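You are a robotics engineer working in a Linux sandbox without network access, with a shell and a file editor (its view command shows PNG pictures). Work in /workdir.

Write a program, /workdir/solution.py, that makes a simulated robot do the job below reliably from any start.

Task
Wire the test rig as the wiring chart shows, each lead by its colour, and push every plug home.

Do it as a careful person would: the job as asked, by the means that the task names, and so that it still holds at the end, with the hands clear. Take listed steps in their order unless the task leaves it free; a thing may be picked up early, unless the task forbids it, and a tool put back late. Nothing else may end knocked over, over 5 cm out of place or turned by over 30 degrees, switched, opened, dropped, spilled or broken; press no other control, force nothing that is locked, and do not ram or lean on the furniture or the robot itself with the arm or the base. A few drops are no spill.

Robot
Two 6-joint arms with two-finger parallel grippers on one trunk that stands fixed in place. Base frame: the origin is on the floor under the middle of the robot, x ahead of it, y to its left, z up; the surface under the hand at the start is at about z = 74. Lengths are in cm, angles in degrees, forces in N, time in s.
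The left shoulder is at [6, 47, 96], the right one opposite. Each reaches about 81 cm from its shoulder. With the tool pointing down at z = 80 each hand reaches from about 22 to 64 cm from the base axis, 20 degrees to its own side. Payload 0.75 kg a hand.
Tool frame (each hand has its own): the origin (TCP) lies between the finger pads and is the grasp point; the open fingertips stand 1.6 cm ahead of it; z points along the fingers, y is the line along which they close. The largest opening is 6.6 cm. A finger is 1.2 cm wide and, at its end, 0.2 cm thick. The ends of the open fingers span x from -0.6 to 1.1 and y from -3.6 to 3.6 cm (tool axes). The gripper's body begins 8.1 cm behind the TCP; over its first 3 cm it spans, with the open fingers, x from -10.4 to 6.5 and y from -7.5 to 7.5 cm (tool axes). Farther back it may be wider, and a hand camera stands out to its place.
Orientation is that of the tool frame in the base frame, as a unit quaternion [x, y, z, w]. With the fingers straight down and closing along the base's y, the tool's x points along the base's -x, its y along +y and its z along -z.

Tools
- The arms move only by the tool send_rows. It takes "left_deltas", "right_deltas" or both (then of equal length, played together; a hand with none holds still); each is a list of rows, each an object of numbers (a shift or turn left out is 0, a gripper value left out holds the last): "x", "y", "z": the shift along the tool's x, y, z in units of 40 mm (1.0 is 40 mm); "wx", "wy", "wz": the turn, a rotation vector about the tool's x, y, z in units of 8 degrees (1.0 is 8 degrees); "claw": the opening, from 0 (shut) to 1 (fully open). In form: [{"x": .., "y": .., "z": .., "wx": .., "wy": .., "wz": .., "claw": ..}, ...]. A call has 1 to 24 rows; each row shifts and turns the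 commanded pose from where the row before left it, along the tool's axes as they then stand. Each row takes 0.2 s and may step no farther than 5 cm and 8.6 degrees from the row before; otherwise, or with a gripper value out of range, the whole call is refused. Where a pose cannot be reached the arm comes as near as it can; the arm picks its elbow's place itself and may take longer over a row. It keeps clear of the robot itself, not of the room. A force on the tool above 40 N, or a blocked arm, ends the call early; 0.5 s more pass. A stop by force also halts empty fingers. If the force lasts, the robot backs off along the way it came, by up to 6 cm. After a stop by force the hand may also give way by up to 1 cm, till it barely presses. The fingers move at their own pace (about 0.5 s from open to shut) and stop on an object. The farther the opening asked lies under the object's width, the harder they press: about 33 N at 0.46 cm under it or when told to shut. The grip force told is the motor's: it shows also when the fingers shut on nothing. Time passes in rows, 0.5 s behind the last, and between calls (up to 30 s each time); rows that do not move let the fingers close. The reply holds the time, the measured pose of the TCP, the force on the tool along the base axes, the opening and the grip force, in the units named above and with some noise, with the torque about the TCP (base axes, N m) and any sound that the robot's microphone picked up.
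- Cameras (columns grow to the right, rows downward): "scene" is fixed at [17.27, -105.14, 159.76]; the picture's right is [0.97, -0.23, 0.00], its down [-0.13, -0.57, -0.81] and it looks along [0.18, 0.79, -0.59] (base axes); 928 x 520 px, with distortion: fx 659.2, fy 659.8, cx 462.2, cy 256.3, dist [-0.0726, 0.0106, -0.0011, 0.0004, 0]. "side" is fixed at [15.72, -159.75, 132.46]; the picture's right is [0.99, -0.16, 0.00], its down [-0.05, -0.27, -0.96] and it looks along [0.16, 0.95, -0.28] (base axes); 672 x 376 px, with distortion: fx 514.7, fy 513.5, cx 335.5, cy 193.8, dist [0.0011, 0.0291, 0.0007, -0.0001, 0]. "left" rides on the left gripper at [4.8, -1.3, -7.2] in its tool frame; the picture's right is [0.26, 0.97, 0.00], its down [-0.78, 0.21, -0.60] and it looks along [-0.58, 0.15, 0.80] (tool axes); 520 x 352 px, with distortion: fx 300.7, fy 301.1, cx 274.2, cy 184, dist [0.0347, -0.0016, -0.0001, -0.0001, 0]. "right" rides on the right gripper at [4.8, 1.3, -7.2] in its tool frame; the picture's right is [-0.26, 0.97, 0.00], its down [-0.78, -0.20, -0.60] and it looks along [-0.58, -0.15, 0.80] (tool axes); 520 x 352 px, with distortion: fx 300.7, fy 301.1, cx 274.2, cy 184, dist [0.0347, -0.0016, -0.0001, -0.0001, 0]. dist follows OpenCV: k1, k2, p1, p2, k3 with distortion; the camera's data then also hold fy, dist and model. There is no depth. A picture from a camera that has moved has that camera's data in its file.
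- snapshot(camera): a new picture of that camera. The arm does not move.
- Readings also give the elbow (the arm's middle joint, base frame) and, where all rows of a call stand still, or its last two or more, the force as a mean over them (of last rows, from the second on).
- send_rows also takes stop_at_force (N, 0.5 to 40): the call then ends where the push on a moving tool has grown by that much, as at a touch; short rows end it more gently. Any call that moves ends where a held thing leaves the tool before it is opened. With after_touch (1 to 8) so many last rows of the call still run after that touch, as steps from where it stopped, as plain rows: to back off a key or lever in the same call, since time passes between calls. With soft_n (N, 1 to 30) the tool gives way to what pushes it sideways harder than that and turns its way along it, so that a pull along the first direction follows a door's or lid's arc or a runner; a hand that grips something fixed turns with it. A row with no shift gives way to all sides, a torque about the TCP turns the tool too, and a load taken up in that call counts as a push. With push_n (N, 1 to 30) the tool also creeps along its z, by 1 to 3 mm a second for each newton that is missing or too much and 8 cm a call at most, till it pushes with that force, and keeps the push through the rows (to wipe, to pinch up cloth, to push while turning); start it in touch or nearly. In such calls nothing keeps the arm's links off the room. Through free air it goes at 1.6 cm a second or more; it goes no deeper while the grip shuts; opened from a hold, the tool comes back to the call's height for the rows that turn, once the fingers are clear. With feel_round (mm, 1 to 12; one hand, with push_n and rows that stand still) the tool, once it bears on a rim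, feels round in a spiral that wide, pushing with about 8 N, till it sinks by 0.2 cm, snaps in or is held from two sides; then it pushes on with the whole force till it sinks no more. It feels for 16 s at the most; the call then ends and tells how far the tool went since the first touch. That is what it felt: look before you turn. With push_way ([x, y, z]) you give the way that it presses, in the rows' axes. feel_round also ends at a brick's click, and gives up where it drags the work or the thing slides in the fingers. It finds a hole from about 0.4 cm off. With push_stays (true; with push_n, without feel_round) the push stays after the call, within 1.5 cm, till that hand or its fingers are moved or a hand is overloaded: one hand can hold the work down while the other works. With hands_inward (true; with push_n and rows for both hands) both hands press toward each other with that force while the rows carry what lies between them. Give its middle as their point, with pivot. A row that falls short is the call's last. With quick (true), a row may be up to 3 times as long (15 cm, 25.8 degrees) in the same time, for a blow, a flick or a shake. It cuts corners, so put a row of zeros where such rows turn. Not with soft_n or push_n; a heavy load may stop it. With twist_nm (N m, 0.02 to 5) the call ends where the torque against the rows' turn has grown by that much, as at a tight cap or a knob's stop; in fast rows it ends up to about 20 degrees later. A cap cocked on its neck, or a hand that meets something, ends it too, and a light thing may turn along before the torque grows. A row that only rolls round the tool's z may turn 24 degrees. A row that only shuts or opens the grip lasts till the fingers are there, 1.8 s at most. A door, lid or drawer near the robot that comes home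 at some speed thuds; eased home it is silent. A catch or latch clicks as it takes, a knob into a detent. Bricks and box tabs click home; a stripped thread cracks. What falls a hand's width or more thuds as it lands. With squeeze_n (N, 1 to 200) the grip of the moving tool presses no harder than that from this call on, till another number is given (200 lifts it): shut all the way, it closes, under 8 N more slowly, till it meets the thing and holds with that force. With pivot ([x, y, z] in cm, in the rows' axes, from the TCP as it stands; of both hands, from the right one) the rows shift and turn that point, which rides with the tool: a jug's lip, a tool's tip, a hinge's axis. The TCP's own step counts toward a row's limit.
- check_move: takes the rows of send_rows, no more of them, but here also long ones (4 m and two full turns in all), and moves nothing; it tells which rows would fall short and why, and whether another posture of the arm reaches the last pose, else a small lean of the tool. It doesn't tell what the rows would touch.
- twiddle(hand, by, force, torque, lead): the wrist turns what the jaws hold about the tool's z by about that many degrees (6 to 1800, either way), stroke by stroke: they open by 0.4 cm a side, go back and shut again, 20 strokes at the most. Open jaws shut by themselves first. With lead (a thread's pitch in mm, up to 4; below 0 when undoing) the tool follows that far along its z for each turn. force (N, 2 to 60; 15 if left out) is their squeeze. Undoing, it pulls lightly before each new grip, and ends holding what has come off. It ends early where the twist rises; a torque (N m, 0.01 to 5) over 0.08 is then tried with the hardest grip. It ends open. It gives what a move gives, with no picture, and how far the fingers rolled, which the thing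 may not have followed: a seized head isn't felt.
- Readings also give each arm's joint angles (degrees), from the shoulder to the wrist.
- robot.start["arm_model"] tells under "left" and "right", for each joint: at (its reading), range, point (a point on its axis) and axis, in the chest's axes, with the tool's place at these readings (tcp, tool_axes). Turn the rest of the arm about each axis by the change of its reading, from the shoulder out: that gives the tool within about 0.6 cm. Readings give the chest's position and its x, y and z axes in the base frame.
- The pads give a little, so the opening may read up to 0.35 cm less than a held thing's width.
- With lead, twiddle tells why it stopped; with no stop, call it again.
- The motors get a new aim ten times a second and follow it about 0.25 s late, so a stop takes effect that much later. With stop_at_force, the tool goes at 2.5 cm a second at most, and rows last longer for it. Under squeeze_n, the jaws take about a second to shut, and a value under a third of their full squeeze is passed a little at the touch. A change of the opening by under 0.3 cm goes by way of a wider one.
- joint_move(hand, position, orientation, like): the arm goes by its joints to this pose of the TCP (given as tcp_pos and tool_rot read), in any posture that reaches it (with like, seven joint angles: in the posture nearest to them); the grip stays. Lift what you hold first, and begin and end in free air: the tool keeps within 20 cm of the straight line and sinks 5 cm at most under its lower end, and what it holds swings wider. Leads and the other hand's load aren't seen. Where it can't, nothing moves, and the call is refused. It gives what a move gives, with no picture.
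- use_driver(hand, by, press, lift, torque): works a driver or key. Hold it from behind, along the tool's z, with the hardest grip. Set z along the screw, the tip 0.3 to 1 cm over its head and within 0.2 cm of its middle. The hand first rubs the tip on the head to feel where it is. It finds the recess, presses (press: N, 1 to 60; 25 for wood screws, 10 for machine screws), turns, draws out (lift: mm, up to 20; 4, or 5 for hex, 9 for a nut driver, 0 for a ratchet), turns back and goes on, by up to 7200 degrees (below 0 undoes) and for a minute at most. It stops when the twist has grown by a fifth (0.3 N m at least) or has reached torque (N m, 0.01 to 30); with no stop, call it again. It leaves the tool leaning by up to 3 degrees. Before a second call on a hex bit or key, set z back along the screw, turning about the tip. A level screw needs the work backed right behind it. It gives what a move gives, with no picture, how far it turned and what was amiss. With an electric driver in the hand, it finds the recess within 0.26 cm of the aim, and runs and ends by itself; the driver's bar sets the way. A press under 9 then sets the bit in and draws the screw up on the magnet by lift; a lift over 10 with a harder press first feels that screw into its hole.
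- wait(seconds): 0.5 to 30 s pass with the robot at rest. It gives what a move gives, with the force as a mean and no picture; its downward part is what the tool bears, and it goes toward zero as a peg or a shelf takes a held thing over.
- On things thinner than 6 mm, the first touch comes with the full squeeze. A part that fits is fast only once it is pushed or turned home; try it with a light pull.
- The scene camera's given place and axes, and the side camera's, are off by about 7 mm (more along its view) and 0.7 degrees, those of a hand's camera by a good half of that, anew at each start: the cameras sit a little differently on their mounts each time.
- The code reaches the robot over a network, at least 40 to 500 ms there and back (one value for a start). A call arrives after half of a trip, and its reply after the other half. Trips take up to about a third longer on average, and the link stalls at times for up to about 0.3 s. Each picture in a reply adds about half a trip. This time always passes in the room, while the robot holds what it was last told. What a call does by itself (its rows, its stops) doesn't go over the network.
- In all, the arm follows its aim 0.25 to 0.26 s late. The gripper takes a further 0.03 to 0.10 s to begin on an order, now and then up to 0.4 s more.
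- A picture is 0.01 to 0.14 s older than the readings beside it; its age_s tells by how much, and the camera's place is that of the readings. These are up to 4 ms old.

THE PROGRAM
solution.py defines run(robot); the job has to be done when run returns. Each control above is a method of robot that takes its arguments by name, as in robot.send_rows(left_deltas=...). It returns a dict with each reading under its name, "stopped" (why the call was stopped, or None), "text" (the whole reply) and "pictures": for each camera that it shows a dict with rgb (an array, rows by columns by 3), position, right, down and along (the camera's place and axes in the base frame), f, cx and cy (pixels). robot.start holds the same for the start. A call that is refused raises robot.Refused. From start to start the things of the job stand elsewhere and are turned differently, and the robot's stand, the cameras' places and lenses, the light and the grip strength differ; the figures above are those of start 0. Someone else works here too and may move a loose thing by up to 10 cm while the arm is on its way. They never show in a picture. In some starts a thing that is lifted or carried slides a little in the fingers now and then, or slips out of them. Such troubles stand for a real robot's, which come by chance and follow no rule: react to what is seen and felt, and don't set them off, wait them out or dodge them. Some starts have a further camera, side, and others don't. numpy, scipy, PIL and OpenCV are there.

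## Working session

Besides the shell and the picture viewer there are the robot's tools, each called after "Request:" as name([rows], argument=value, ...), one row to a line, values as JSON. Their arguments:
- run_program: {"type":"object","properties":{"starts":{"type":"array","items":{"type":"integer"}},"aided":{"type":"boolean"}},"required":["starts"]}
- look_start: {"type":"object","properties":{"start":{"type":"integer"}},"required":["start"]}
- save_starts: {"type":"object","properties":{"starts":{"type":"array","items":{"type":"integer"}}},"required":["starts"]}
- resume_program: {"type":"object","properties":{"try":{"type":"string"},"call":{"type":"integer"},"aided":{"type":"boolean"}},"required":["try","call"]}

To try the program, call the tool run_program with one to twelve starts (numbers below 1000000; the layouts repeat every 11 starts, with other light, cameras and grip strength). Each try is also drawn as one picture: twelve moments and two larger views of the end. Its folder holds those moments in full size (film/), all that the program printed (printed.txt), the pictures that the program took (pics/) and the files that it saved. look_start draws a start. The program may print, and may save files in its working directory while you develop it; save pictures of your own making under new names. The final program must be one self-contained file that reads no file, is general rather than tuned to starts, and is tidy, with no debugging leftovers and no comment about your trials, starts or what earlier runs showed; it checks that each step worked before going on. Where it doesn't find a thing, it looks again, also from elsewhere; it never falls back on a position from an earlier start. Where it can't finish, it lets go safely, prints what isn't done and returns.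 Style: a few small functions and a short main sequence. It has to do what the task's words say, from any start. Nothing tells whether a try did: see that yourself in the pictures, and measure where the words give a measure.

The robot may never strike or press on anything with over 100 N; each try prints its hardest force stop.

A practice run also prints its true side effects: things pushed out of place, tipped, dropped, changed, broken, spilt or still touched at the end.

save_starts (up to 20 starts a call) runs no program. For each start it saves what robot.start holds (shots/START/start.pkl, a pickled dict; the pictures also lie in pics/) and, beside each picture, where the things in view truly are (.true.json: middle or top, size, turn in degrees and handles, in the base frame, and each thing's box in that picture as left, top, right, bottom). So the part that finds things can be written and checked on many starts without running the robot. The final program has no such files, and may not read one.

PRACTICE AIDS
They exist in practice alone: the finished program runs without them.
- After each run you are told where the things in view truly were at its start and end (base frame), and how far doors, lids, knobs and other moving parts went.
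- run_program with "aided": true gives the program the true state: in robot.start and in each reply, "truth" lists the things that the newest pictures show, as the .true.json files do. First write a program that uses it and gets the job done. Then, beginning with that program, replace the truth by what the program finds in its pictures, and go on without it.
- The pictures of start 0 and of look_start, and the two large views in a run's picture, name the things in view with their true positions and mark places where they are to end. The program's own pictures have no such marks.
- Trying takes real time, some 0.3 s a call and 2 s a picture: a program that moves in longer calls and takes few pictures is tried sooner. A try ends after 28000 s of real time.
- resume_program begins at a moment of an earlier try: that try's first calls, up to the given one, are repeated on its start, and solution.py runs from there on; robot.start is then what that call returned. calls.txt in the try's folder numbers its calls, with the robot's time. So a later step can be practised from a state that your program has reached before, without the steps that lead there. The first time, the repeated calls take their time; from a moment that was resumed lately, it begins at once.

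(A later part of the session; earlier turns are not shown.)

```bash
cd /workdir; cat src/a_head.py src/c_arm.py
```

```text
"""Wires the test rig as its wiring chart shows.

Each hand calibrates itself against the rig's sockets, so all work is planned in the rig's
frame: the origin is on the table under the controller's middle socket, x points into the
sockets, y to the left and z up. Lengths are in cm. Poses are 4x4 matrices. A plug's frame
sits in the middle of its body, with x towards its nose.
"""
from collections import Counter, namedtuple
from copy import copy
from functools import cache
from itertools import combinations, product

import cv2
import numpy as np
from scipy.spatial.transform import Rotation

TABLE_Z, TIME_LIMIT = 74.0, 2600

# The make of the rig: each device's middle, width, height with its knobs, face colour and kinds of socket.
GREY, YELLOW, WHITE = (115, 118, 120), (205, 165, 20), (205, 203, 198)
BLACK, BLUE, STEEL = (42, 43, 47), (28, 75, 150), (150, 152, 156)
DEVICES = [
    ("SUPPLY", 37.96, 9.47, 7.47, GREY, ("dc", "dc")),
    ("SCANNER", 26.45, 9.18, 9.7, YELLOW, ("dc", "net")),
    ("CAMERA", 16.70, 5.86, 9.7, WHITE, ("usb",)),
    ("CONTROLLER", 0.0, 23.0, 8.12, BLACK, ("dc", "net", "usb", "usb", "net")),
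    ("FORCE", -16.70, 5.85, 6.25, BLUE, ("usb",)),
    ("DRIVE", -26.41, 9.08, 10.0, BLACK, ("net", "jack")),
    ("STOP", -36.32, 6.30, 9.7, YELLOW, ("jack",)),
]
SOCKET_PITCH, SOCKET_Z, PLATE, FOOT_Z = 4.4, 3.15, (2.85, 2.46), 0.11
Socket = namedtuple("Socket", "name kind face y")
SOCKETS = [Socket(f"{name} socket {i + 1}", kind, face, middle + SOCKET_PITCH * ((len(kinds) - 1) / 2 - i))
           for name, middle, _, _, face, kinds in DEVICES for i, kind in enumerate(kinds)]

# The make of the plugs: the body's width and height, the nose's length, the hole's width and height.
Make = namedtuple("Make", "width height nose hole")
MAKES = {
    "dc": Make(1.3, 1.3, 1.0, (0.63, 0.63)),
    "jack": Make(1.2, 1.2, 1.4, (0.42, 0.42)),
    "usb": Make(1.8, 1.2, 1.0, (1.34, 0.57)),
    "net": Make(1.6, 1.4, 1.4, (1.31, 0.91)),
    "usb on edge": Make(1.2, 1.8, 1.0, (0.57, 1.34)),
}
BODY, RELIEF, ROUNDING, CABLE_WIDTH, CABLE_LENGTH = 2.8, 1.0, 0.22, 0.4, 38.0
# The middle and half the width of each lead's range of hues.
HUES = {"red": (0, 13), "orange": (25, 13), "yellow": (58, 20), "green": (130, 26), "blue": (215, 26), "purple": (268, 26)}
COLOURS = [*HUES, "white"]
LOOKALIKES = {"yellow": YELLOW, "white": WHITE, "blue": BLUE}


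# ---------------------------------------------------------------- geometry

def pose(rotation=np.eye(3), position=(0, 0, 0)):
    matrix = np.eye(4)
    matrix[:3, :3], matrix[:3, 3] = rotation, position
    return matrix


def shift(x=0.0, y=0.0, z=0.0):
    return pose(position=(x, y, z))


def turn(axis, degrees):
    return pose(Rotation.from_euler(axis, degrees, degrees=True).as_matrix())


def nudge(step):
    """The pose for a rotation vector followed by a shift."""
    return pose(cv2.Rodrigues(np.array(step[:3], float))[0], step[3:])


def step_between(start, end):
    """The rotation vector and shift that lead from one pose to another, in the first one's axes."""
    change = np.linalg.solve(start, end)
    return np.r_[Rotation.from_matrix(change[:3, :3]).as_rotvec(), change[:3, 3]]


def carry(frame, points):
    return np.asarray(points, float) @ frame[:3, :3].T + frame[:3, 3]


def unit(vectors):
    return vectors / (np.linalg.norm(vectors, axis=-1, keepdims=True) + 1e-9)


def heading(frame):
    return np.degrees(np.arctan2(frame[1, 0], frame[0, 0]))


def dip(frame):
    return -np.degrees(np.arcsin(frame[2, 0]))


def distance(first, second):
    return np.linalg.norm(first[:3, 3] - second[:3, 3])


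def grid(*axes):
    """All combinations of the values given for each axis, one to a row."""
    return np.stack(np.meshgrid(*axes, indexing="ij"), -1).reshape(-1, len(axes))


def spread(degrees, centimetres):
    """The covariance of a pose step from its standard deviations."""
    return np.diag(np.r_[np.radians(np.broadcast_to(degrees, 3)), np.broadcast_to(centimetres, 3)] ** 2)


def derivative(function, at, delta=1e-4):
    base = function(at)
    return np.stack([(function(at + delta * axis) - base) / delta for axis in np.eye(len(at))], -1)


def tool_pose(position, yaw=0.0, tilt=0.0):
    """Fingers down, leaning forward by tilt, with the hand's camera behind them."""
    return shift(*position) @ turn("z", yaw) @ turn("y", 180 - tilt)


def straight_line(start, end, pace):
    """Tool poses at most so far apart; the hand never turns by way of facing the robot."""
    down = turn("y", 180)
    first, last = (np.r_[Rotation.from_matrix((each @ down)[:3, :3]).as_euler("ZYX"), each[:3, 3]] for each in (start, end))
    count = int(max(np.linalg.norm((last - first)[3:]) / pace, np.degrees(np.linalg.norm((last - first)[:3])) / 7)) + 1
    return [pose(Rotation.from_euler("ZYX", point[:3]).as_matrix(), point[3:]) @ down
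            for point in np.linspace(first, last, count + 1)[1:]]


# ---------------------------------------------------------------- the arms

JOINTS = [0, 1, 3, 4, 5, 6]
# How far a joint's command leads it when it moves, and how far each N cm of load bends it.
FRICTION_PLAY = np.radians([0.17, 0.8, 0.5, 0.1, 0.15, 0.1])
SOFTNESS = np.radians(0.01) / np.array([1.4, 5.0, 4.0, 1.5, 3.0, 1.0])
# What a hand has to learn: its joints' offsets, its camera's mount and where the rig stands.
CALIBRATION_SPREAD = np.r_[np.radians([1.2, 0.8, 0.6, 4.0, 1.8, 2.5]), np.radians([0.35] * 3), [0.35] * 3,
                           np.radians([0.15, 0.15, 2.0]), 3.0, 3.0, 0.25]
VIEW_SLACK = spread(0.08, 0.03)
FULL_OPENING, TRAVEL_HEIGHT = 6.6, 9.0


class Mishap(Exception):
    """A step didn't work out."""


class Arm:
    """One arm, moved in the rig's frame and corrected by what its camera sees."""

    def __init__(self, robot, side, rig_guess):
        self.robot, self.side, self.rig_guess = robot, side, rig_guess
        self.sign = 1 if side == "left" else -1
        model = robot.start["arm_model"][side]
        chest = pose(np.array(robot.start["chest axes"]).T, robot.start["chest position"])
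        self.pivots = carry(chest, model["point"])[JOINTS]
        self.axes = unit(np.array(model["axis"])[JOINTS]) @ chest[:3, :3].T
        self.rest = np.radians(model["at"])[JOINTS]
        self.limits = np.radians(model["range"])[JOINTS]
        self.rest_pose = chest @ pose(Rotation.from_matrix(np.array(model["tool_axes"]).T).as_matrix(), model["tcp"])
        self.read(robot.start)
        self.lead, self.strain, self.told, self.sounds = np.zeros(6), np.zeros(6), None, Counter()
        camera = View(robot.start["pictures"][side], self.joints, self.opening).reported
        self.mount = np.linalg.solve(self.reported, camera)
        self.forget()

    def forget(self):
        self.calibration, self.skew, self.surprises = np.zeros(18), 0.0, 0
        self.covariance = np.diag(CALIBRATION_SPREAD ** 2)

    def read(self, reply):
        side = self.side
        self.reply = reply
        self.reported = pose(Rotation.from_quat(reply[side + "_tool_rot"]).as_matrix(), reply[side + "_tcp_pos"])
        self.joints = np.radians(reply[side + "_joint angles"])[JOINTS]
        self.opening = reply[side + "_gripper_width"]
        self.force = np.array(reply[side + "_force"])

    # Kinematics

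    def chain(self, joints):
        """The tool's pose in the base frame, and how each joint turns and shifts it along its own axes."""
        frame, pivots, axes = np.eye(4), [], []
        for pivot, axis, angle in zip(self.pivots, self.axes, joints - self.rest):
            pivots.append(carry(frame, pivot))
            axes.append(frame[:3, :3] @ axis)
            rotation = cv2.Rodrigues(axis * angle)[0]
            frame = frame @ pose(rotation, pivot - rotation @ pivot)
        tool, axes = frame @ self.rest_pose, np.array(axes)
        return tool, np.c_[axes @ tool[:3, :3], np.cross(axes, tool[:3, 3] - pivots) @ tool[:3, :3]].T

    def correction(self, joints, calibration):
        """Takes a pose as reported at these joint readings to the true one in the rig's frame."""
        rig = self.rig_guess @ nudge(calibration[12:])
        return np.linalg.solve(rig, self.chain(joints + calibration[:6])[0]) @ np.linalg.inv(self.chain(joints)[0])

    @property
    def tool(self):
        return self.correction(self.joints, self.calibration) @ self.reported

    @property
    def flipped(self):
        return self.joints[4] < 0 or abs(self.joints[3]) > np.radians(125)

    @property
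    def shoulder(self):
        return carry(np.linalg.inv(self.rig_guess @ nudge(self.calibration[12:])), self.pivots[1])

    def tool_in_camera(self, calibration=None):
        calibration = self.calibration if calibration is None else calibration
        return np.linalg.inv(self.mount @ nudge(calibration[6:12]))

    def camera(self, view, calibration):
        return self.correction(view.joints, calibration) @ view.reported @ nudge(calibration[6:12])

    def solve(self, target):
        """The joint readings for a true tool pose, elbow up; one that is too far off is drawn nearer."""
        goal = self.rig_guess @ nudge(self.calibration[12:]) @ target
        wrist = carry(goal, np.linalg.solve(self.rest_pose, np.r_[self.pivots[4], 1])[:3])
        shoulder, elbow, rest_wrist = self.pivots[[1, 2, 4]]
        upper, fore = np.linalg.norm(elbow - shoulder), np.linalg.norm(rest_wrist - elbow)

        def posture(point):
            dx, dy, dz = point - shoulder
            length = np.sqrt(dx * dx + dy * dy + dz * dz)
            lift = np.arccos(np.clip((upper ** 2 + length ** 2 - fore ** 2) / (2 * upper * length), -1, 1))
            bend = np.arccos(np.clip((upper ** 2 + fore ** 2 - length ** 2) / (2 * upper * fore), -1, 1))
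            return np.array([-self.sign * np.arctan2(dy, dx), -np.arcsin(dz / length) - lift, bend * -1])

        excess = unit(wrist - shoulder) * max(np.linalg.norm(wrist - shoulder) - (upper + fore - 1.2), 0)
        goal, wrist = shift(*-excess) @ goal, wrist - excess
        joints = np.r_[self.rest[:3] + posture(wrist) - posture(rest_wrist), 0, 0, 0]
        straight = self.chain(joints)[0][:3, :3]
        roll, pitch = self.chain(joints)[1][:3, 3], self.chain(joints)[1][:3, 4]
        frame = np.c_[pitch, np.cross(roll, pitch), roll]
        angles = Rotation.from_matrix(frame.T @ straight.T @ goal[:3, :3] @ frame).as_euler("ZXZ")
        joints[3:] = angles * (1, 1, np.sign(self.chain(joints)[1][:3, 5] @ roll))
        for _ in range(3):
            tool, slope = self.chain(joints)
            joints += np.linalg.solve(slope.T @ slope + 1e-4 * np.eye(6), slope.T @ step_between(tool, goal))
        return joints - self.calibration[:6]

    def margin(self, target, twist=80, bend=33):
        """How far a pose stays from the joints' ends, a stretched elbow and a wrist that may flip, in degrees."""
        joints = self.solve(target)
        room = np.minimum(joints - self.limits[:, 0], self.limits[:, 1] - joints).min()
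        elbow, forearm, wrist = np.degrees(joints[2:5])
        return min(np.degrees(room), elbow - bend, twist - abs(forearm), wrist - max(10, 0.6 * abs(forearm) - 33))

    # Motion

    def send(self, rows):
        for first in range(0, len(rows), 24):
            try:
                self.read(self.robot.send_rows(**{self.side + "_deltas": rows[first:first + 24]}))
            except self.robot.Refused as refusal:
                raise Mishap(refusal) from refusal
            self.sounds.update(sound for sound in ("snap", "pop") if sound in self.reply["text"].partition("heard")[2])
            if self.reply["stopped"]:
                self.lead, self.strain = np.zeros(6), np.zeros(6)
                raise Mishap(self.reply["stopped"])

    def move(self, *targets, pace=3.0, claw=None, push=0.0):
        """Goes straight through true tool poses, taking up each joint's friction as it reverses.

        On the last leg the joints are wound up so as to push squarely towards the rig, by so many N.
        A tool that is pushing goes on from where it was told to be.
        """
        start, joints = self.told if self.strain.any() else (self.tool, self.solve(self.tool))
        aims, strain = [joints + self.lead + self.strain], self.strain
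        for target in targets:
            line = straight_line(start, target, pace)
            for count, point in enumerate(line, 1):
                change = self.solve(point) - joints
                change[(change * self.lead <= 0) & (abs(change) < np.radians(0.12))] = 0
                lead = np.where(change != 0, np.sign(change) * FRICTION_PLAY, self.lead)
                if len(aims) == 1 and abs(lead - self.lead).max() > np.radians(0.3):
                    aims.append(joints + lead + strain)
                joints, self.lead = joints + change, lead
                if target is targets[-1]:
                    load = self.chain(joints + self.calibration[:6])[1][3:].T @ (push * target[0, :3])
                    self.strain = strain * (1 - count / len(line)) + SOFTNESS * load * count / len(line)
                aims.append(joints + lead + self.strain)
            start = target
        self.told = start, joints
        commands = [self.chain(aim)[0] for aim in aims]
        rows = [row for pair in zip(commands, commands[1:]) for row in rows_for(step_between(*pair))]
        if claw is not None:
            rows[0]["claw"] = claw / FULL_OPENING
        self.send(rows)

    def travel(self, target, height=TRAVEL_HEIGHT, **options):
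        """Goes to a pose by way of free air, above the plugs and back from the rig."""
        ends = self.tool, target
        raised = [shift(min(-6.5 - end[0, 3], 0), 0, max(height - end[2, 3], 0)) @ end for end in ends]
        self.move(*(raised if distance(*ends) > 4 else []), target, pace=4, **options)

    def grip(self, opening):
        self.send([{"claw": float(np.clip(opening / FULL_OPENING, 0, 1))}])

    def unwind(self, target):
        """Swings a wrist that has flipped over back to its usual posture, at a pose in free air."""
        joints = self.solve(target)
        goal = self.chain(joints)[0]
        try:
            self.read(self.robot.joint_move(hand=self.side, position=goal[:3, 3].tolist(),
                                            orientation=Rotation.from_matrix(goal[:3, :3]).as_quat().tolist(),
                                            like=np.insert(np.degrees(joints), 2, 0).tolist()))
        except self.robot.Refused as refusal:
            raise Mishap(refusal) from refusal

    # Looking

    def picture(self):
        view = View(self.robot.snapshot(camera=self.side)["pictures"][self.side], self.joints, self.opening)
        view.pose = self.camera(view, self.calibration)
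        return view

    def learn(self, predict, measured, information):
        """Updates the calibration from a measured pose that predict() derives from it."""
        start = estimate = self.calibration
        for _ in range(3):
            slope = derivative(lambda trial: step_between(measured, predict(trial)), estimate)
            error = step_between(measured, predict(estimate)) + slope @ (start - estimate)
            doubt = slope @ self.covariance @ slope.T + np.linalg.inv(information + 1e-4 * np.eye(6))
            gain = self.covariance @ slope.T @ np.linalg.inv(doubt)
            estimate = start - gain @ error
        self.calibration, self.covariance = estimate, self.covariance - gain @ slope @ self.covariance

    def learn_mount(self, views):
        """Finds how the camera sits from the outline of the open fingers."""
        view = View(views[0].picture, views[0].joints, views[0].opening)
        backdrop = np.percentile([other.rgb.mean(2) for other in views], 75, axis=0)
        image = (100 * np.log(backdrop + 60)).astype(np.float32)
        outline = finger_outline(view.opening)
        fit = fit_outline(view, image, self.tool_in_camera(), lambda _: outline, spread(0.35, 0.5),
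                          (30, 24, 16, 10, 6, 3, 3))
        if fit.share > 0.6:
            self.learn(self.tool_in_camera, fit.pose, fit.information)
        return fit.share > 0.6

    def register(self, view):
        """Matches the rig's sockets in a view and places the view; tells whether it did.

        The calibration learns from each match, but from an unlikely one only if several come in a row.
        """
        def predict(calibration):
            return np.linalg.inv(self.camera(view, calibration))

        guess = predict(self.calibration)
        view.pose = np.linalg.inv(guess)
        slope = derivative(lambda trial: step_between(guess, predict(trial)), self.calibration)
        lever = derivative(lambda step: step_between(guess, nudge(step) @ guess), np.zeros(6))
        slack = lever @ VIEW_SLACK @ lever.T
        covariance = slope @ self.covariance @ slope.T + slack
        seen = RIG.points[view.sees(view.project(RIG.points))]
        if len(seen) < 30:
            return False
        wander = derivative(lambda step: view.pixels(guess @ nudge(step), seen), np.zeros(6))
        doubt = np.sqrt(np.median(np.einsum("nij,jk,nik->n", wander, covariance, wander)))
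        for widening, least_points, least_share in ((1, 30, 0.5), (8, 60, 0.75)):
            allowed = widening ** 2 * covariance
            starts = [guess] if widening * doubt < 3 else rig_guesses(view, guess, allowed, int(min(3 * widening * doubt, 200)))
            fits = [fit_outline(view, view.rgb, start, lambda _: RIG, allowed, (7, 4, 3, 2)) for start in starts]
            fit = max(fits, key=lambda each: each.agreeing)
            note("reg", widening, round(doubt, 1), fit.agreeing, round(fit.share, 2), np.round(view.pose[:3, 3] - np.linalg.inv(fit.pose)[:3, 3], 2), quiet=fit.share > 0.6 and widening == 1)
            if fit.agreeing >= least_points and fit.share >= least_share:
                step = step_between(guess, fit.pose)
                self.surprises = self.surprises + 1 if step @ np.linalg.solve(covariance, step) > 60 else 0
                note("surprise", self.surprises, quiet=not self.surprises)
                if 0 < self.surprises < 3:
                    view.pose = np.linalg.inv(fit.pose)
                    return True
                self.covariance = self.covariance * (16 if self.surprises and doubt < 3 else 1)
                self.learn(predict, fit.pose, np.linalg.inv(np.linalg.inv(fit.information + 1e-4 * np.eye(6)) + slack))
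                view.pose = self.camera(view, self.calibration)
                return True
            if doubt > 3:
                break
        return False

    def past_fingers(self, view):
        return view.without(self.tool_in_camera(), finger_solids(view.opening))


def rows_for(step):
    """Rows of send_rows for one step of the commanded pose."""
    count = int(max(np.linalg.norm(step[3:]) / 4.6, np.degrees(np.linalg.norm(step[:3])) / 8.2)) + 1
    part = step / count
    values = np.r_[np.degrees(part[:3]) / 8, part[3:] / 4]
    return [dict(zip(("wx", "wy", "wz", "x", "y", "z"), map(float, values))) for _ in range(count)]
```

```bash
cd /workdir; cat src/d_job.py
```

```text
# ---------------------------------------------------------------- what is known

CELL = 0.125
CELLS = grid(np.arange(-34, 0, CELL), np.arange(-60, 60, CELL), [0.35]).reshape(round(34 / CELL), -1, 3)


class Job:
    """The wiring, the sockets that are done, and where the loose plugs and the cables were last seen."""

    def __init__(self, robot):
        rig = locate_rig(robot.start["pictures"].values())
        self.arms = [Arm(robot, side, rig) for side in ("left", "right")]
        self.wiring, self.done, self.gaps, self.plugs, self.fresh = {}, set(), {}, [], []
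        self.table = np.full((len(COLOURS), *CELLS.shape[:2]), 0.2, np.float32)
        self.setbacks, self.parked, self.last_seen, self.least_quality = Counter(), set(), {}, 0.42
        self.stale, self.layerings, self.errand, self.focus = set(), [], None, None

    def heard(self, sound):
        return sum(arm.sounds[sound] for arm in self.arms)

    def sockets(self, colour):
        return [socket for socket, wanted in self.wiring.items() if wanted == colour]

    def open_sockets(self, colour=None):
        return [socket for socket, wanted in self.wiring.items() if socket not in self.done and colour in (None, wanted)]

    def anchors(self, colour):
        return [seated(socket) for socket in self.sockets(colour) if socket in self.done]

    def loose(self, colour):
        return sorted((plug for plug in self.plugs if plug.colour == colour), key=lambda plug: -plug.pose[1, 3])

    def under_way(self):
        """Whether a lead is half laid aside or half wired, with no trouble so far."""
        return self.errand or any(self.anchors(plug.colour) and self.setbacks[plug.colour] < 0.5 for plug in self.plugs)

    def unseen(self):
        """The open sockets of leads that have a plug unaccounted for."""
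        return [socket for socket in self.open_sockets()
                if len(self.loose(self.wiring[socket])) < len(self.open_sockets(self.wiring[socket]))]

    def forget(self, plug):
        self.last_seen[plug.colour] = plug.pose
        self.plugs = [other for other in self.plugs if other is not plug]

    def disturb(self):
        """Notes that a hand is about to touch the leads, so that what was measured no longer counts."""
        self.gaps, self.fresh = {}, []

    def shifted(self, colour, y):
        """Notes that a lead is about to be taken to this y, so that the table on its way has to be seen anew."""
        way = [y, *(each[1, 3] for each in self.anchors(colour) + [plug.pose for plug in self.loose(colour)])]
        self.stale.update(post for post in posts(self) if min(way) - 11 < post.y < max(way) + 11)
        self.table[COLOURS.index(colour)] = 0
        self.layerings = [(pair, point) for pair, point in self.layerings if colour not in pair]

    def park(self, arm):
        if arm not in self.parked:
            berth = tool_pose((-24, 38 * arm.sign, 22))
            arm.travel(berth)
            if arm.flipped:
                arm.unwind(berth)
            self.parked.add(arm)

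    def go(self, arm, target, opening=FULL_OPENING):
        """Takes an empty hand somewhere, with the other out of its way."""
        for other in self.arms:
            if other is not arm or arm.flipped:
                self.park(other)
        self.parked.discard(arm)
        arm.travel(target, claw=opening)

    def glance(self, arm):
        """Takes a picture and refines the arm's calibration; gives it whole, and without fingers and seated plugs."""
        picture = arm.picture()
        picture.maps = colour_maps(arm.past_fingers(picture))
        seats = [carry(seated(socket), plug_hull(socket.kind)) for socket in self.done]
        view = arm.past_fingers(picture).without(np.linalg.inv(picture.pose), seats)
        arm.register(view)
        picture.pose = view.pose
        return picture, view

    def look(self, arm):
        """Notes how the seated plugs sit and where the loose ones lie."""
        picture, view = self.glance(arm)
        shown = shows_well(view, CELLS)
        self.table[:, shown] = colours_in(view, CELLS[shown])
        for socket in list(self.done):
            gap = socket_gap(arm.past_fingers(picture), socket, self.wiring[socket])
            if gap == np.inf:
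                print(f"The plug has come out of {socket.name}")
                note("GONE", socket.name)
                self.done.discard(socket)
                self.last_seen[self.wiring[socket]] = seated(socket, 3)
            elif gap is not None:
                self.gaps[socket] = gap
        for colour, kind in {self.wiring[socket]: socket.kind for socket in self.open_sockets()}.items():
            self.remember(view, colour, find_plugs(view, colour, kind, self.least_quality))
        return view

    def remember(self, view, colour, found):
        kept = [old for old in self.loose(colour) if all(distance(old.pose, new.pose) > 2.2 for new in found)
                and not shows_well(view, carry(old.pose, plug_hull(old.kind))).all()]
        self.last_seen.update((colour, old.pose) for old in self.loose(colour)
                              if all(distance(old.pose, other.pose) > 2.2 for other in found + kept))
        ranked = sorted(found + kept, key=lambda plug: -plug.quality - 0.25 * (plug.view is view))
        self.plugs = [plug for plug in self.plugs if plug.colour != colour] + ranked[:len(self.open_sockets(colour))]

    def colours_at(self, points):
        """How much each point of the table looked like each lead's colour when it was last seen."""
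        return np.array([on_map(layer, points) for layer in self.table])


def on_map(layer, points):
    return sample(layer, (points[..., :2] - CELLS[0, 0, :2])[..., ::-1] / CELL)


def plug_hull(kind):
    return np.r_[body_corners(kind), grid([-BODY / 2 - RELIEF], (-0.3, 0.3), (-0.3, 0.3))]


def shows_well(view, points):
    sight = view.pose[:3, 3] - points
    return view.sees(view.project(points)) & (np.hypot(sight[..., 0], sight[..., 1]) < 1.1 * sight[..., 2])


def colours_in(view, points):
    pixels = view.project(points)
    return np.array([sample(view.maps[colour], pixels) for colour in (*HUES, "surely white")])


def follow(job, plug):
    """The smooth path behind a plug that shows most of its colour, also past gaps: x, y and heading every half cm."""
    own, bends = COLOURS.index(plug.colour), np.linspace(-24, 24, 9)
    paths, scores = np.array([[(*carry(plug.pose, (-1.8, 0, 0))[:2], heading(plug.pose))]]), np.zeros(1)
    best = 0, paths[0]
    for _ in range(41):
        paths, turns = paths.repeat(len(bends), 0), np.tile(bends, len(paths))
        ways = np.radians(paths[:, -1, 2] + turns)
        ends = paths[:, -1] + np.c_[-0.5 * np.cos(ways), -0.5 * np.sin(ways), turns]
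        shown = job.colours_at(ends)
        scores = scores.repeat(len(bends)) + np.maximum(shown[own], 0.25 * shown.max(0)) - 0.28 - (turns / 30) ** 2
        order = np.argsort(-scores)
        unlike = np.unique((ends[order] // (0.2, 0.2, 9)) @ (1e6, 1e3, 1), return_index=True)[1]
        kept = order[np.sort(unlike)[:80]]
        paths, scores = np.concatenate([paths[kept], ends[kept, None]], 1), scores[kept]
        best = max(best, (scores[0], paths[0]), key=lambda each: each[0])
    return best[1]


def trace_cable(job, plug):
    """A plug's cable, as the length from the plug's middle, its frame and any lead that covers it there."""
    own, path, trail = COLOURS.index(plug.colour), follow(job, plug), []
    for count, (x, y, _) in enumerate(path[1:], 1):
        frame = shift(x, y) @ turn("z", path[count:count + 2, 2].mean())
        here, *beside = job.colours_at(carry(frame, grid([0], (0, -0.8, 0.8), [0]))).T
        if count > 3 and min(side[own] for side in beside) > 0.6:
            break
        trail.append((1.8 + count / 2, frame, COLOURS[here.argmax()] if here.max() > 0.5 > here[own] else None))
    return trail


# ---------------------------------------------------------------- getting to know the place

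def calibrate(job, arm):
    """Lets a hand learn its errors from its own fingers and from the rig's sockets."""
    for lean in (0, 8, -8):
        arm.forget()
        pictures = []
        for x, y, z, yaw, tilt in ((-16, 15, 12, -10, 20), (-13, 21, 9, -10, 28), (-16, 28, 12, 10, 12), (-13, 34, 9, 10, 16)):
            job.go(arm, tool_pose((x, y * arm.sign, z), yaw, tilt + lean))
            pictures.append(arm.picture())
        mounted = arm.learn_mount(pictures)
        if sum(arm.register(arm.past_fingers(picture)) for picture in pictures) >= 3 and mounted:
            return
    raise Mishap(f"the {arm.side} hand's camera doesn't make out the rig")


def read_chart(job):
    """Reads the colour for each socket from the chart, from more places until it makes sense."""
    votes = {socket: Counter() for socket in SOCKETS}
    for arm in reversed(job.arms):
        for yaw in (-15, 0, -30):
            job.go(arm, tool_pose((-16, 6 * arm.sign, 24), yaw * arm.sign, 66))
            for socket, colour in zip(SOCKETS, symbol_colours(arm.past_fingers(arm.picture()))):
                votes[socket].update([colour] if colour else [])
            wiring = {socket: max(tally, key=tally.get) for socket, tally in votes.items() if tally}
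            pairs = Counter((colour, socket.kind) for socket, colour in wiring.items())
            note("chart", list(wiring.values()))
            if len(wiring) == len(SOCKETS) and set(pairs.values()) == {2} and len(pairs) == len(set(wiring.values())):
                return wiring
    raise Mishap("the wiring chart can't be read")


Post = namedtuple("Post", "arm x y tilt")


def posts(job):
    """The places from which the hands look over the table."""
    rows = ((-26, (2, 17, 32, 46), -12), (-14, (44, 25, 7), 0))
    return [Post(arm, x, y * arm.sign, tilt) for arm in job.arms[::-1] for x, ys, tilt in rows for y in ys]


def survey(job, places, turned=0):
    for post in sorted(places, key=lambda post: post.arm in job.parked):
        job.stale.discard(post)
        job.go(post.arm, tool_pose((post.x, post.y, 18), turned - 10 * post.arm.sign, post.tilt))
        job.look(post.arm)
    note("survey", " ".join("%s(%.0f,%.0f,%d)" % (p.colour[:2], *p.pose[:2, 3], heading(p.pose)) + "?" * int(p.quality < 0.6) for p in job.plugs), "missing", len(job.unseen()))


def search(job):
    """Has a quick look for plugs that have gone missing, where they are likeliest."""
    likely = [job.last_seen.get(job.wiring[socket], seated(socket, 5)) for socket in job.unseen()]
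    for post in sorted(posts(job), key=lambda post: min(distance(shift(post.x + 5, post.y), place) for place in likely)
                       + 12 * (post.arm in job.parked))[:2]:
        if job.unseen():
            survey(job, [post])


# ---------------------------------------------------------------- grips

# A grip's place along the lead, the tool's lean, and whether the hand faces the plug's nose.
Grip = namedtuple("Grip", "along tilt facing")
TILTS = (21, 17, 26, 12, 31, 35, 39, 42)
HOVER, SPARE, BENCH_END = 4.0, 1.1, 60.0
UNDER_PLUG = np.concatenate([grid(along, (-half, 0, half), np.arange(0.3, 3.9, 0.5))
                             for along, half in ((np.arange(-BODY, 0, 0.5), 0.8), ((-3.3, -3.8), 0.35))])
HAND = np.array([(x, y * np.interp(x, (-10.4, -2.5, 2.5, 6.5), (2.5, 7.5, 7.5, 3.5)), -8.1)
                 for x, y in grid(np.linspace(-10.4, 6.5, 14), np.linspace(-1, 1, 9))])


def on_cable(grip):
    return grip.along < -BODY / 2


def thickness(kind, along):
    return CABLE_WIDTH + 0.2 if along < -BODY / 2 else MAKES[kind].width


def footing(plug):
    """The frame of a plug's underside; one that lies nearly flat is taken to lie on the table."""
    x, y, z = plug.pose[:3, 3] - (0, 0, MAKES[plug.kind].height / 2)
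    if z < 0.3 and abs(dip(plug.pose)) < 7:
        return shift(x, y) @ turn("z", heading(plug.pose))
    middle = shift(*plug.pose[:3, 3]) @ turn("z", heading(plug.pose)) @ turn("y", dip(plug.pose))
    return shift(z=max(0.2 - z, 0)) @ middle @ shift(z=-MAKES[plug.kind].height / 2)


def grasp_pose(foot, grip, above=0.0):
    """The tool's pose with the fingertips on both sides of a lead, just over its underside."""
    sine, cosine = np.sin(np.radians(grip.tilt)), np.cos(np.radians(grip.tilt))
    height = TIP_Z * cosine + TIP_BACK * sine + (0.0 if on_cable(grip) else 0.22)
    stance = shift(z=above) @ foot @ shift(grip.along) @ turn("z", 180 * grip.facing)
    return stance @ tool_pose((0.3 * cosine - 1.45 * sine, 0, height), 0, grip.tilt)


def usual_hold(kind, grip):
    """A plug's pose in the tool's frame after an exact grasp."""
    return np.linalg.solve(grasp_pose(np.eye(4), grip), shift(z=MAKES[kind].height / 2))


def within_fingers(tool, opening, points):
    """Whether any of these points lies in a finger or between the two."""
    x, y, z = carry(np.linalg.inv(tool), points).T
    front, back = finger_corners(opening, 1, TIP_Z - z)
    return ((z < TIP_Z) & (x > front[0] - 0.2) & (x < back[0] + 0.2) & (abs(y) < back[1] + 0.2)).any()


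def overhung(sockets, points):
    """How likely these points are to lie under the plugs of these sockets, or under the start of their cables."""
    x, y = points[:, :2].T
    under = [abs(y - socket.y) < np.interp(x, (-8, -4), (2.0, 0.9)) for socket in sockets]
    return np.mean(np.any(under, axis=0) * np.interp(x, (-10, -5), (0, 1)))


def fits(job, arm, tool, opening, twist=80):
    """Whether the arm reaches a pose, with its hand clear of the table, the devices and the plugs in them."""
    x, y, z = carry(tool, np.concatenate([HAND, *finger_solids(opening)])).T
    for _, middle, width, height, _, _ in DEVICES:
        if ((x > -0.15) & (abs(y - middle) < width / 2 + 1) & (z < height + 1.4)).any():
            return False
    for socket in job.done:
        if abs(socket.y - tool[1, 3]) < 8 and within_fingers(tool, opening, UNDER_PLUG + (0, socket.y, 0)):
            return False
    on_bench = z.min() > -0.2 and y.max() < BENCH_END and x.min() > arm.shoulder[0] + 13
    return on_bench and abs(heading(tool @ turn("y", 180))) < 150 and arm.margin(tool, twist) > 3


def can_grasp(job, arm, foot, kind, grip):
    return all(fits(job, arm, grasp_pose(foot, grip, above), thickness(kind, grip.along) + SPARE) for above in (0, HOVER))


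def can_insert(job, arm, socket, hold):
    return arm.sign * socket.y > -13 and fits(job, arm, seated(socket, -0.2) @ np.linalg.inv(hold), MAKES[socket.kind].width)


def nearer_first(job, y):
    return sorted(job.arms, key=lambda arm: -arm.sign * y)


def direct_grip(job, foot, socket, along):
    """An arm and a grip that can take a plug from this place right into the socket, or None."""
    for droop, tilt, arm in product((8, 0), TILTS, nearer_first(job, foot[1, 3] + socket.y)):
        grip = Grip(along, tilt, False)
        if (all(can_insert(job, arm, socket, usual_hold(socket.kind, grip) @ turn("y", -pitch)) for pitch in {droop, 0})
                and can_grasp(job, arm, foot, socket.kind, grip)):
            return arm, grip
    return None


def any_grip(job, foot, kind, along, places=None):
    """An arm and a grip that can pick a lead up, and lay it down in one of these places if any are given; or None."""
    tilts = (2, 10, 18, 26) if along < -BODY / 2 else (16, 8, 26, 34)
    for facing, tilt, arm in product((False, True), tilts, nearer_first(job, foot[1, 3])):
        grip = Grip(along, tilt, facing)
        if all(any(can_grasp(job, arm, each, kind, grip) for each in choice) for choice in ([foot], places) if choice):
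            return arm, grip
    return None


def strays(job, plug, points, views):
    """For each colour, which of these points show it, other than on the plug itself and as far as the views agree."""
    least = np.array([0.4 if colour == "white" else 0.6 for colour in COLOURS])[:, None]
    shown = np.where(views[0].sees(views[0].project(points)), colours_in(views[0], points), job.colours_at(points)) > least
    for view in views[1:]:
        shown[:len(HUES)] &= (colours_in(view, points)[:len(HUES)] > 0.3) | ~view.sees(view.project(points))
    into_plug = np.linalg.inv(plug.pose)
    eye, points = carry(into_plug, views[0].pose[:3, 3]), carry(into_plug, points)
    shown[COLOURS.index(plug.colour)] &= beside_body(points, eye, plug.kind, 0.2)
    shown[-1] &= beside_body(points - (1.5, 0, 0), eye - (1.5, 0, 0), plug.kind, 0) | (points[:, 0] < 0.6)
    return shown


def crowding(job, plug, foot, along, views):
    """For each lead, how much of it is in the way where the fingers come down, and between them."""
    make, loose = MAKES[plug.kind], along < -BODY / 2
    side = (CABLE_WIDTH if loose else make.width) / 2
    landing = grid(along + np.linspace(-0.66, 0.66, 5), np.outer((1, -1), side + np.array([0.25, 0.5, 0.8])), (0.2, 1.1, 2.0))
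    if loose:
        between = grid(along + np.arange(-pull_back(along) - 1, 1.3, 0.4), (-0.3, 0.3), (0.3, 1.3))
    else:
        between = grid(along + np.linspace(-0.7, 0.7, 5), side * np.array([-0.7, 0, 0.7]), make.height + np.array([0.2, 1.0]))
    shown = strays(job, plug, carry(foot, np.r_[landing, between]), views)
    own = shown[COLOURS.index(plug.colour)]
    own &= np.r_[(abs(landing[:, 1]) > 0.65) & (landing[:, 2] < 0.5 + (not loose)), np.zeros(len(between), bool)]
    weights = np.r_[np.where(abs(landing[:, 1]) > side + 0.7, 0.3, 1), np.ones(len(between))]
    top = carry(foot, grid(along + np.linspace(-0.6, 0.6, 5), side * np.array([-0.5, 0, 0.5]), [make.height]))
    hidden = 0 if loose or plug.colour == "white" else (colours_in(views[0], top)[COLOURS.index(plug.colour)] < 0.25).sum()
    itself = weights @ own + 0.7 * hidden + 6 * crossed(job, plug, foot, along, views[0])
    return shown @ weights + itself * (np.array(COLOURS) == plug.colour)


def crossed(job, plug, foot, along, view):
    """Whether the lead's own other half runs across it near this place."""
    side = thickness(plug.kind, along) / 2 + 0.5
    flanks = grid((-side, side), along + np.arange(-2.6, 2.7, 0.2), [0.3])[:, [1, 0, 2]]
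    return strays(job, plug, carry(foot, flanks), [view])[COLOURS.index(plug.colour)].reshape(2, -1).any(1).all()


def blocked(job, plug, foot, along):
    """Whether a finger would come down on another loose plug."""
    side = (CABLE_WIDTH if along < -BODY / 2 else MAKES[plug.kind].width) / 2 + SPARE / 2 + 0.15
    tips = carry(foot, grid(along + np.array([-0.5, 0, 0.5]), (-side, side), [0.6]))
    return any((abs(carry(np.linalg.inv(other.pose), tips)) < body_corners(other.kind).max(0) + (0.1, 0.1, 1)).all(1).any()
               for other in job.plugs if other is not plug)


def nose_covered(job, plug):
    points = carry(plug.pose, grid(np.arange(0.4, BODY / 2 + MAKES[plug.kind].nose, 0.25), (-0.95, -0.3, 0.3, 0.95), (0.6, 1.4)))
    return strays(job, plug, points, [plug.view]).any(0).sum() > 2 or overhung(job.done, points) > 0.1


def pull_back(along):
    """How far a cable that is gripped there is drawn back before it is lifted."""
    return min(1 - along, 6.0)


def lift_height(along):
    return 2.5 - 0.6 * along
```

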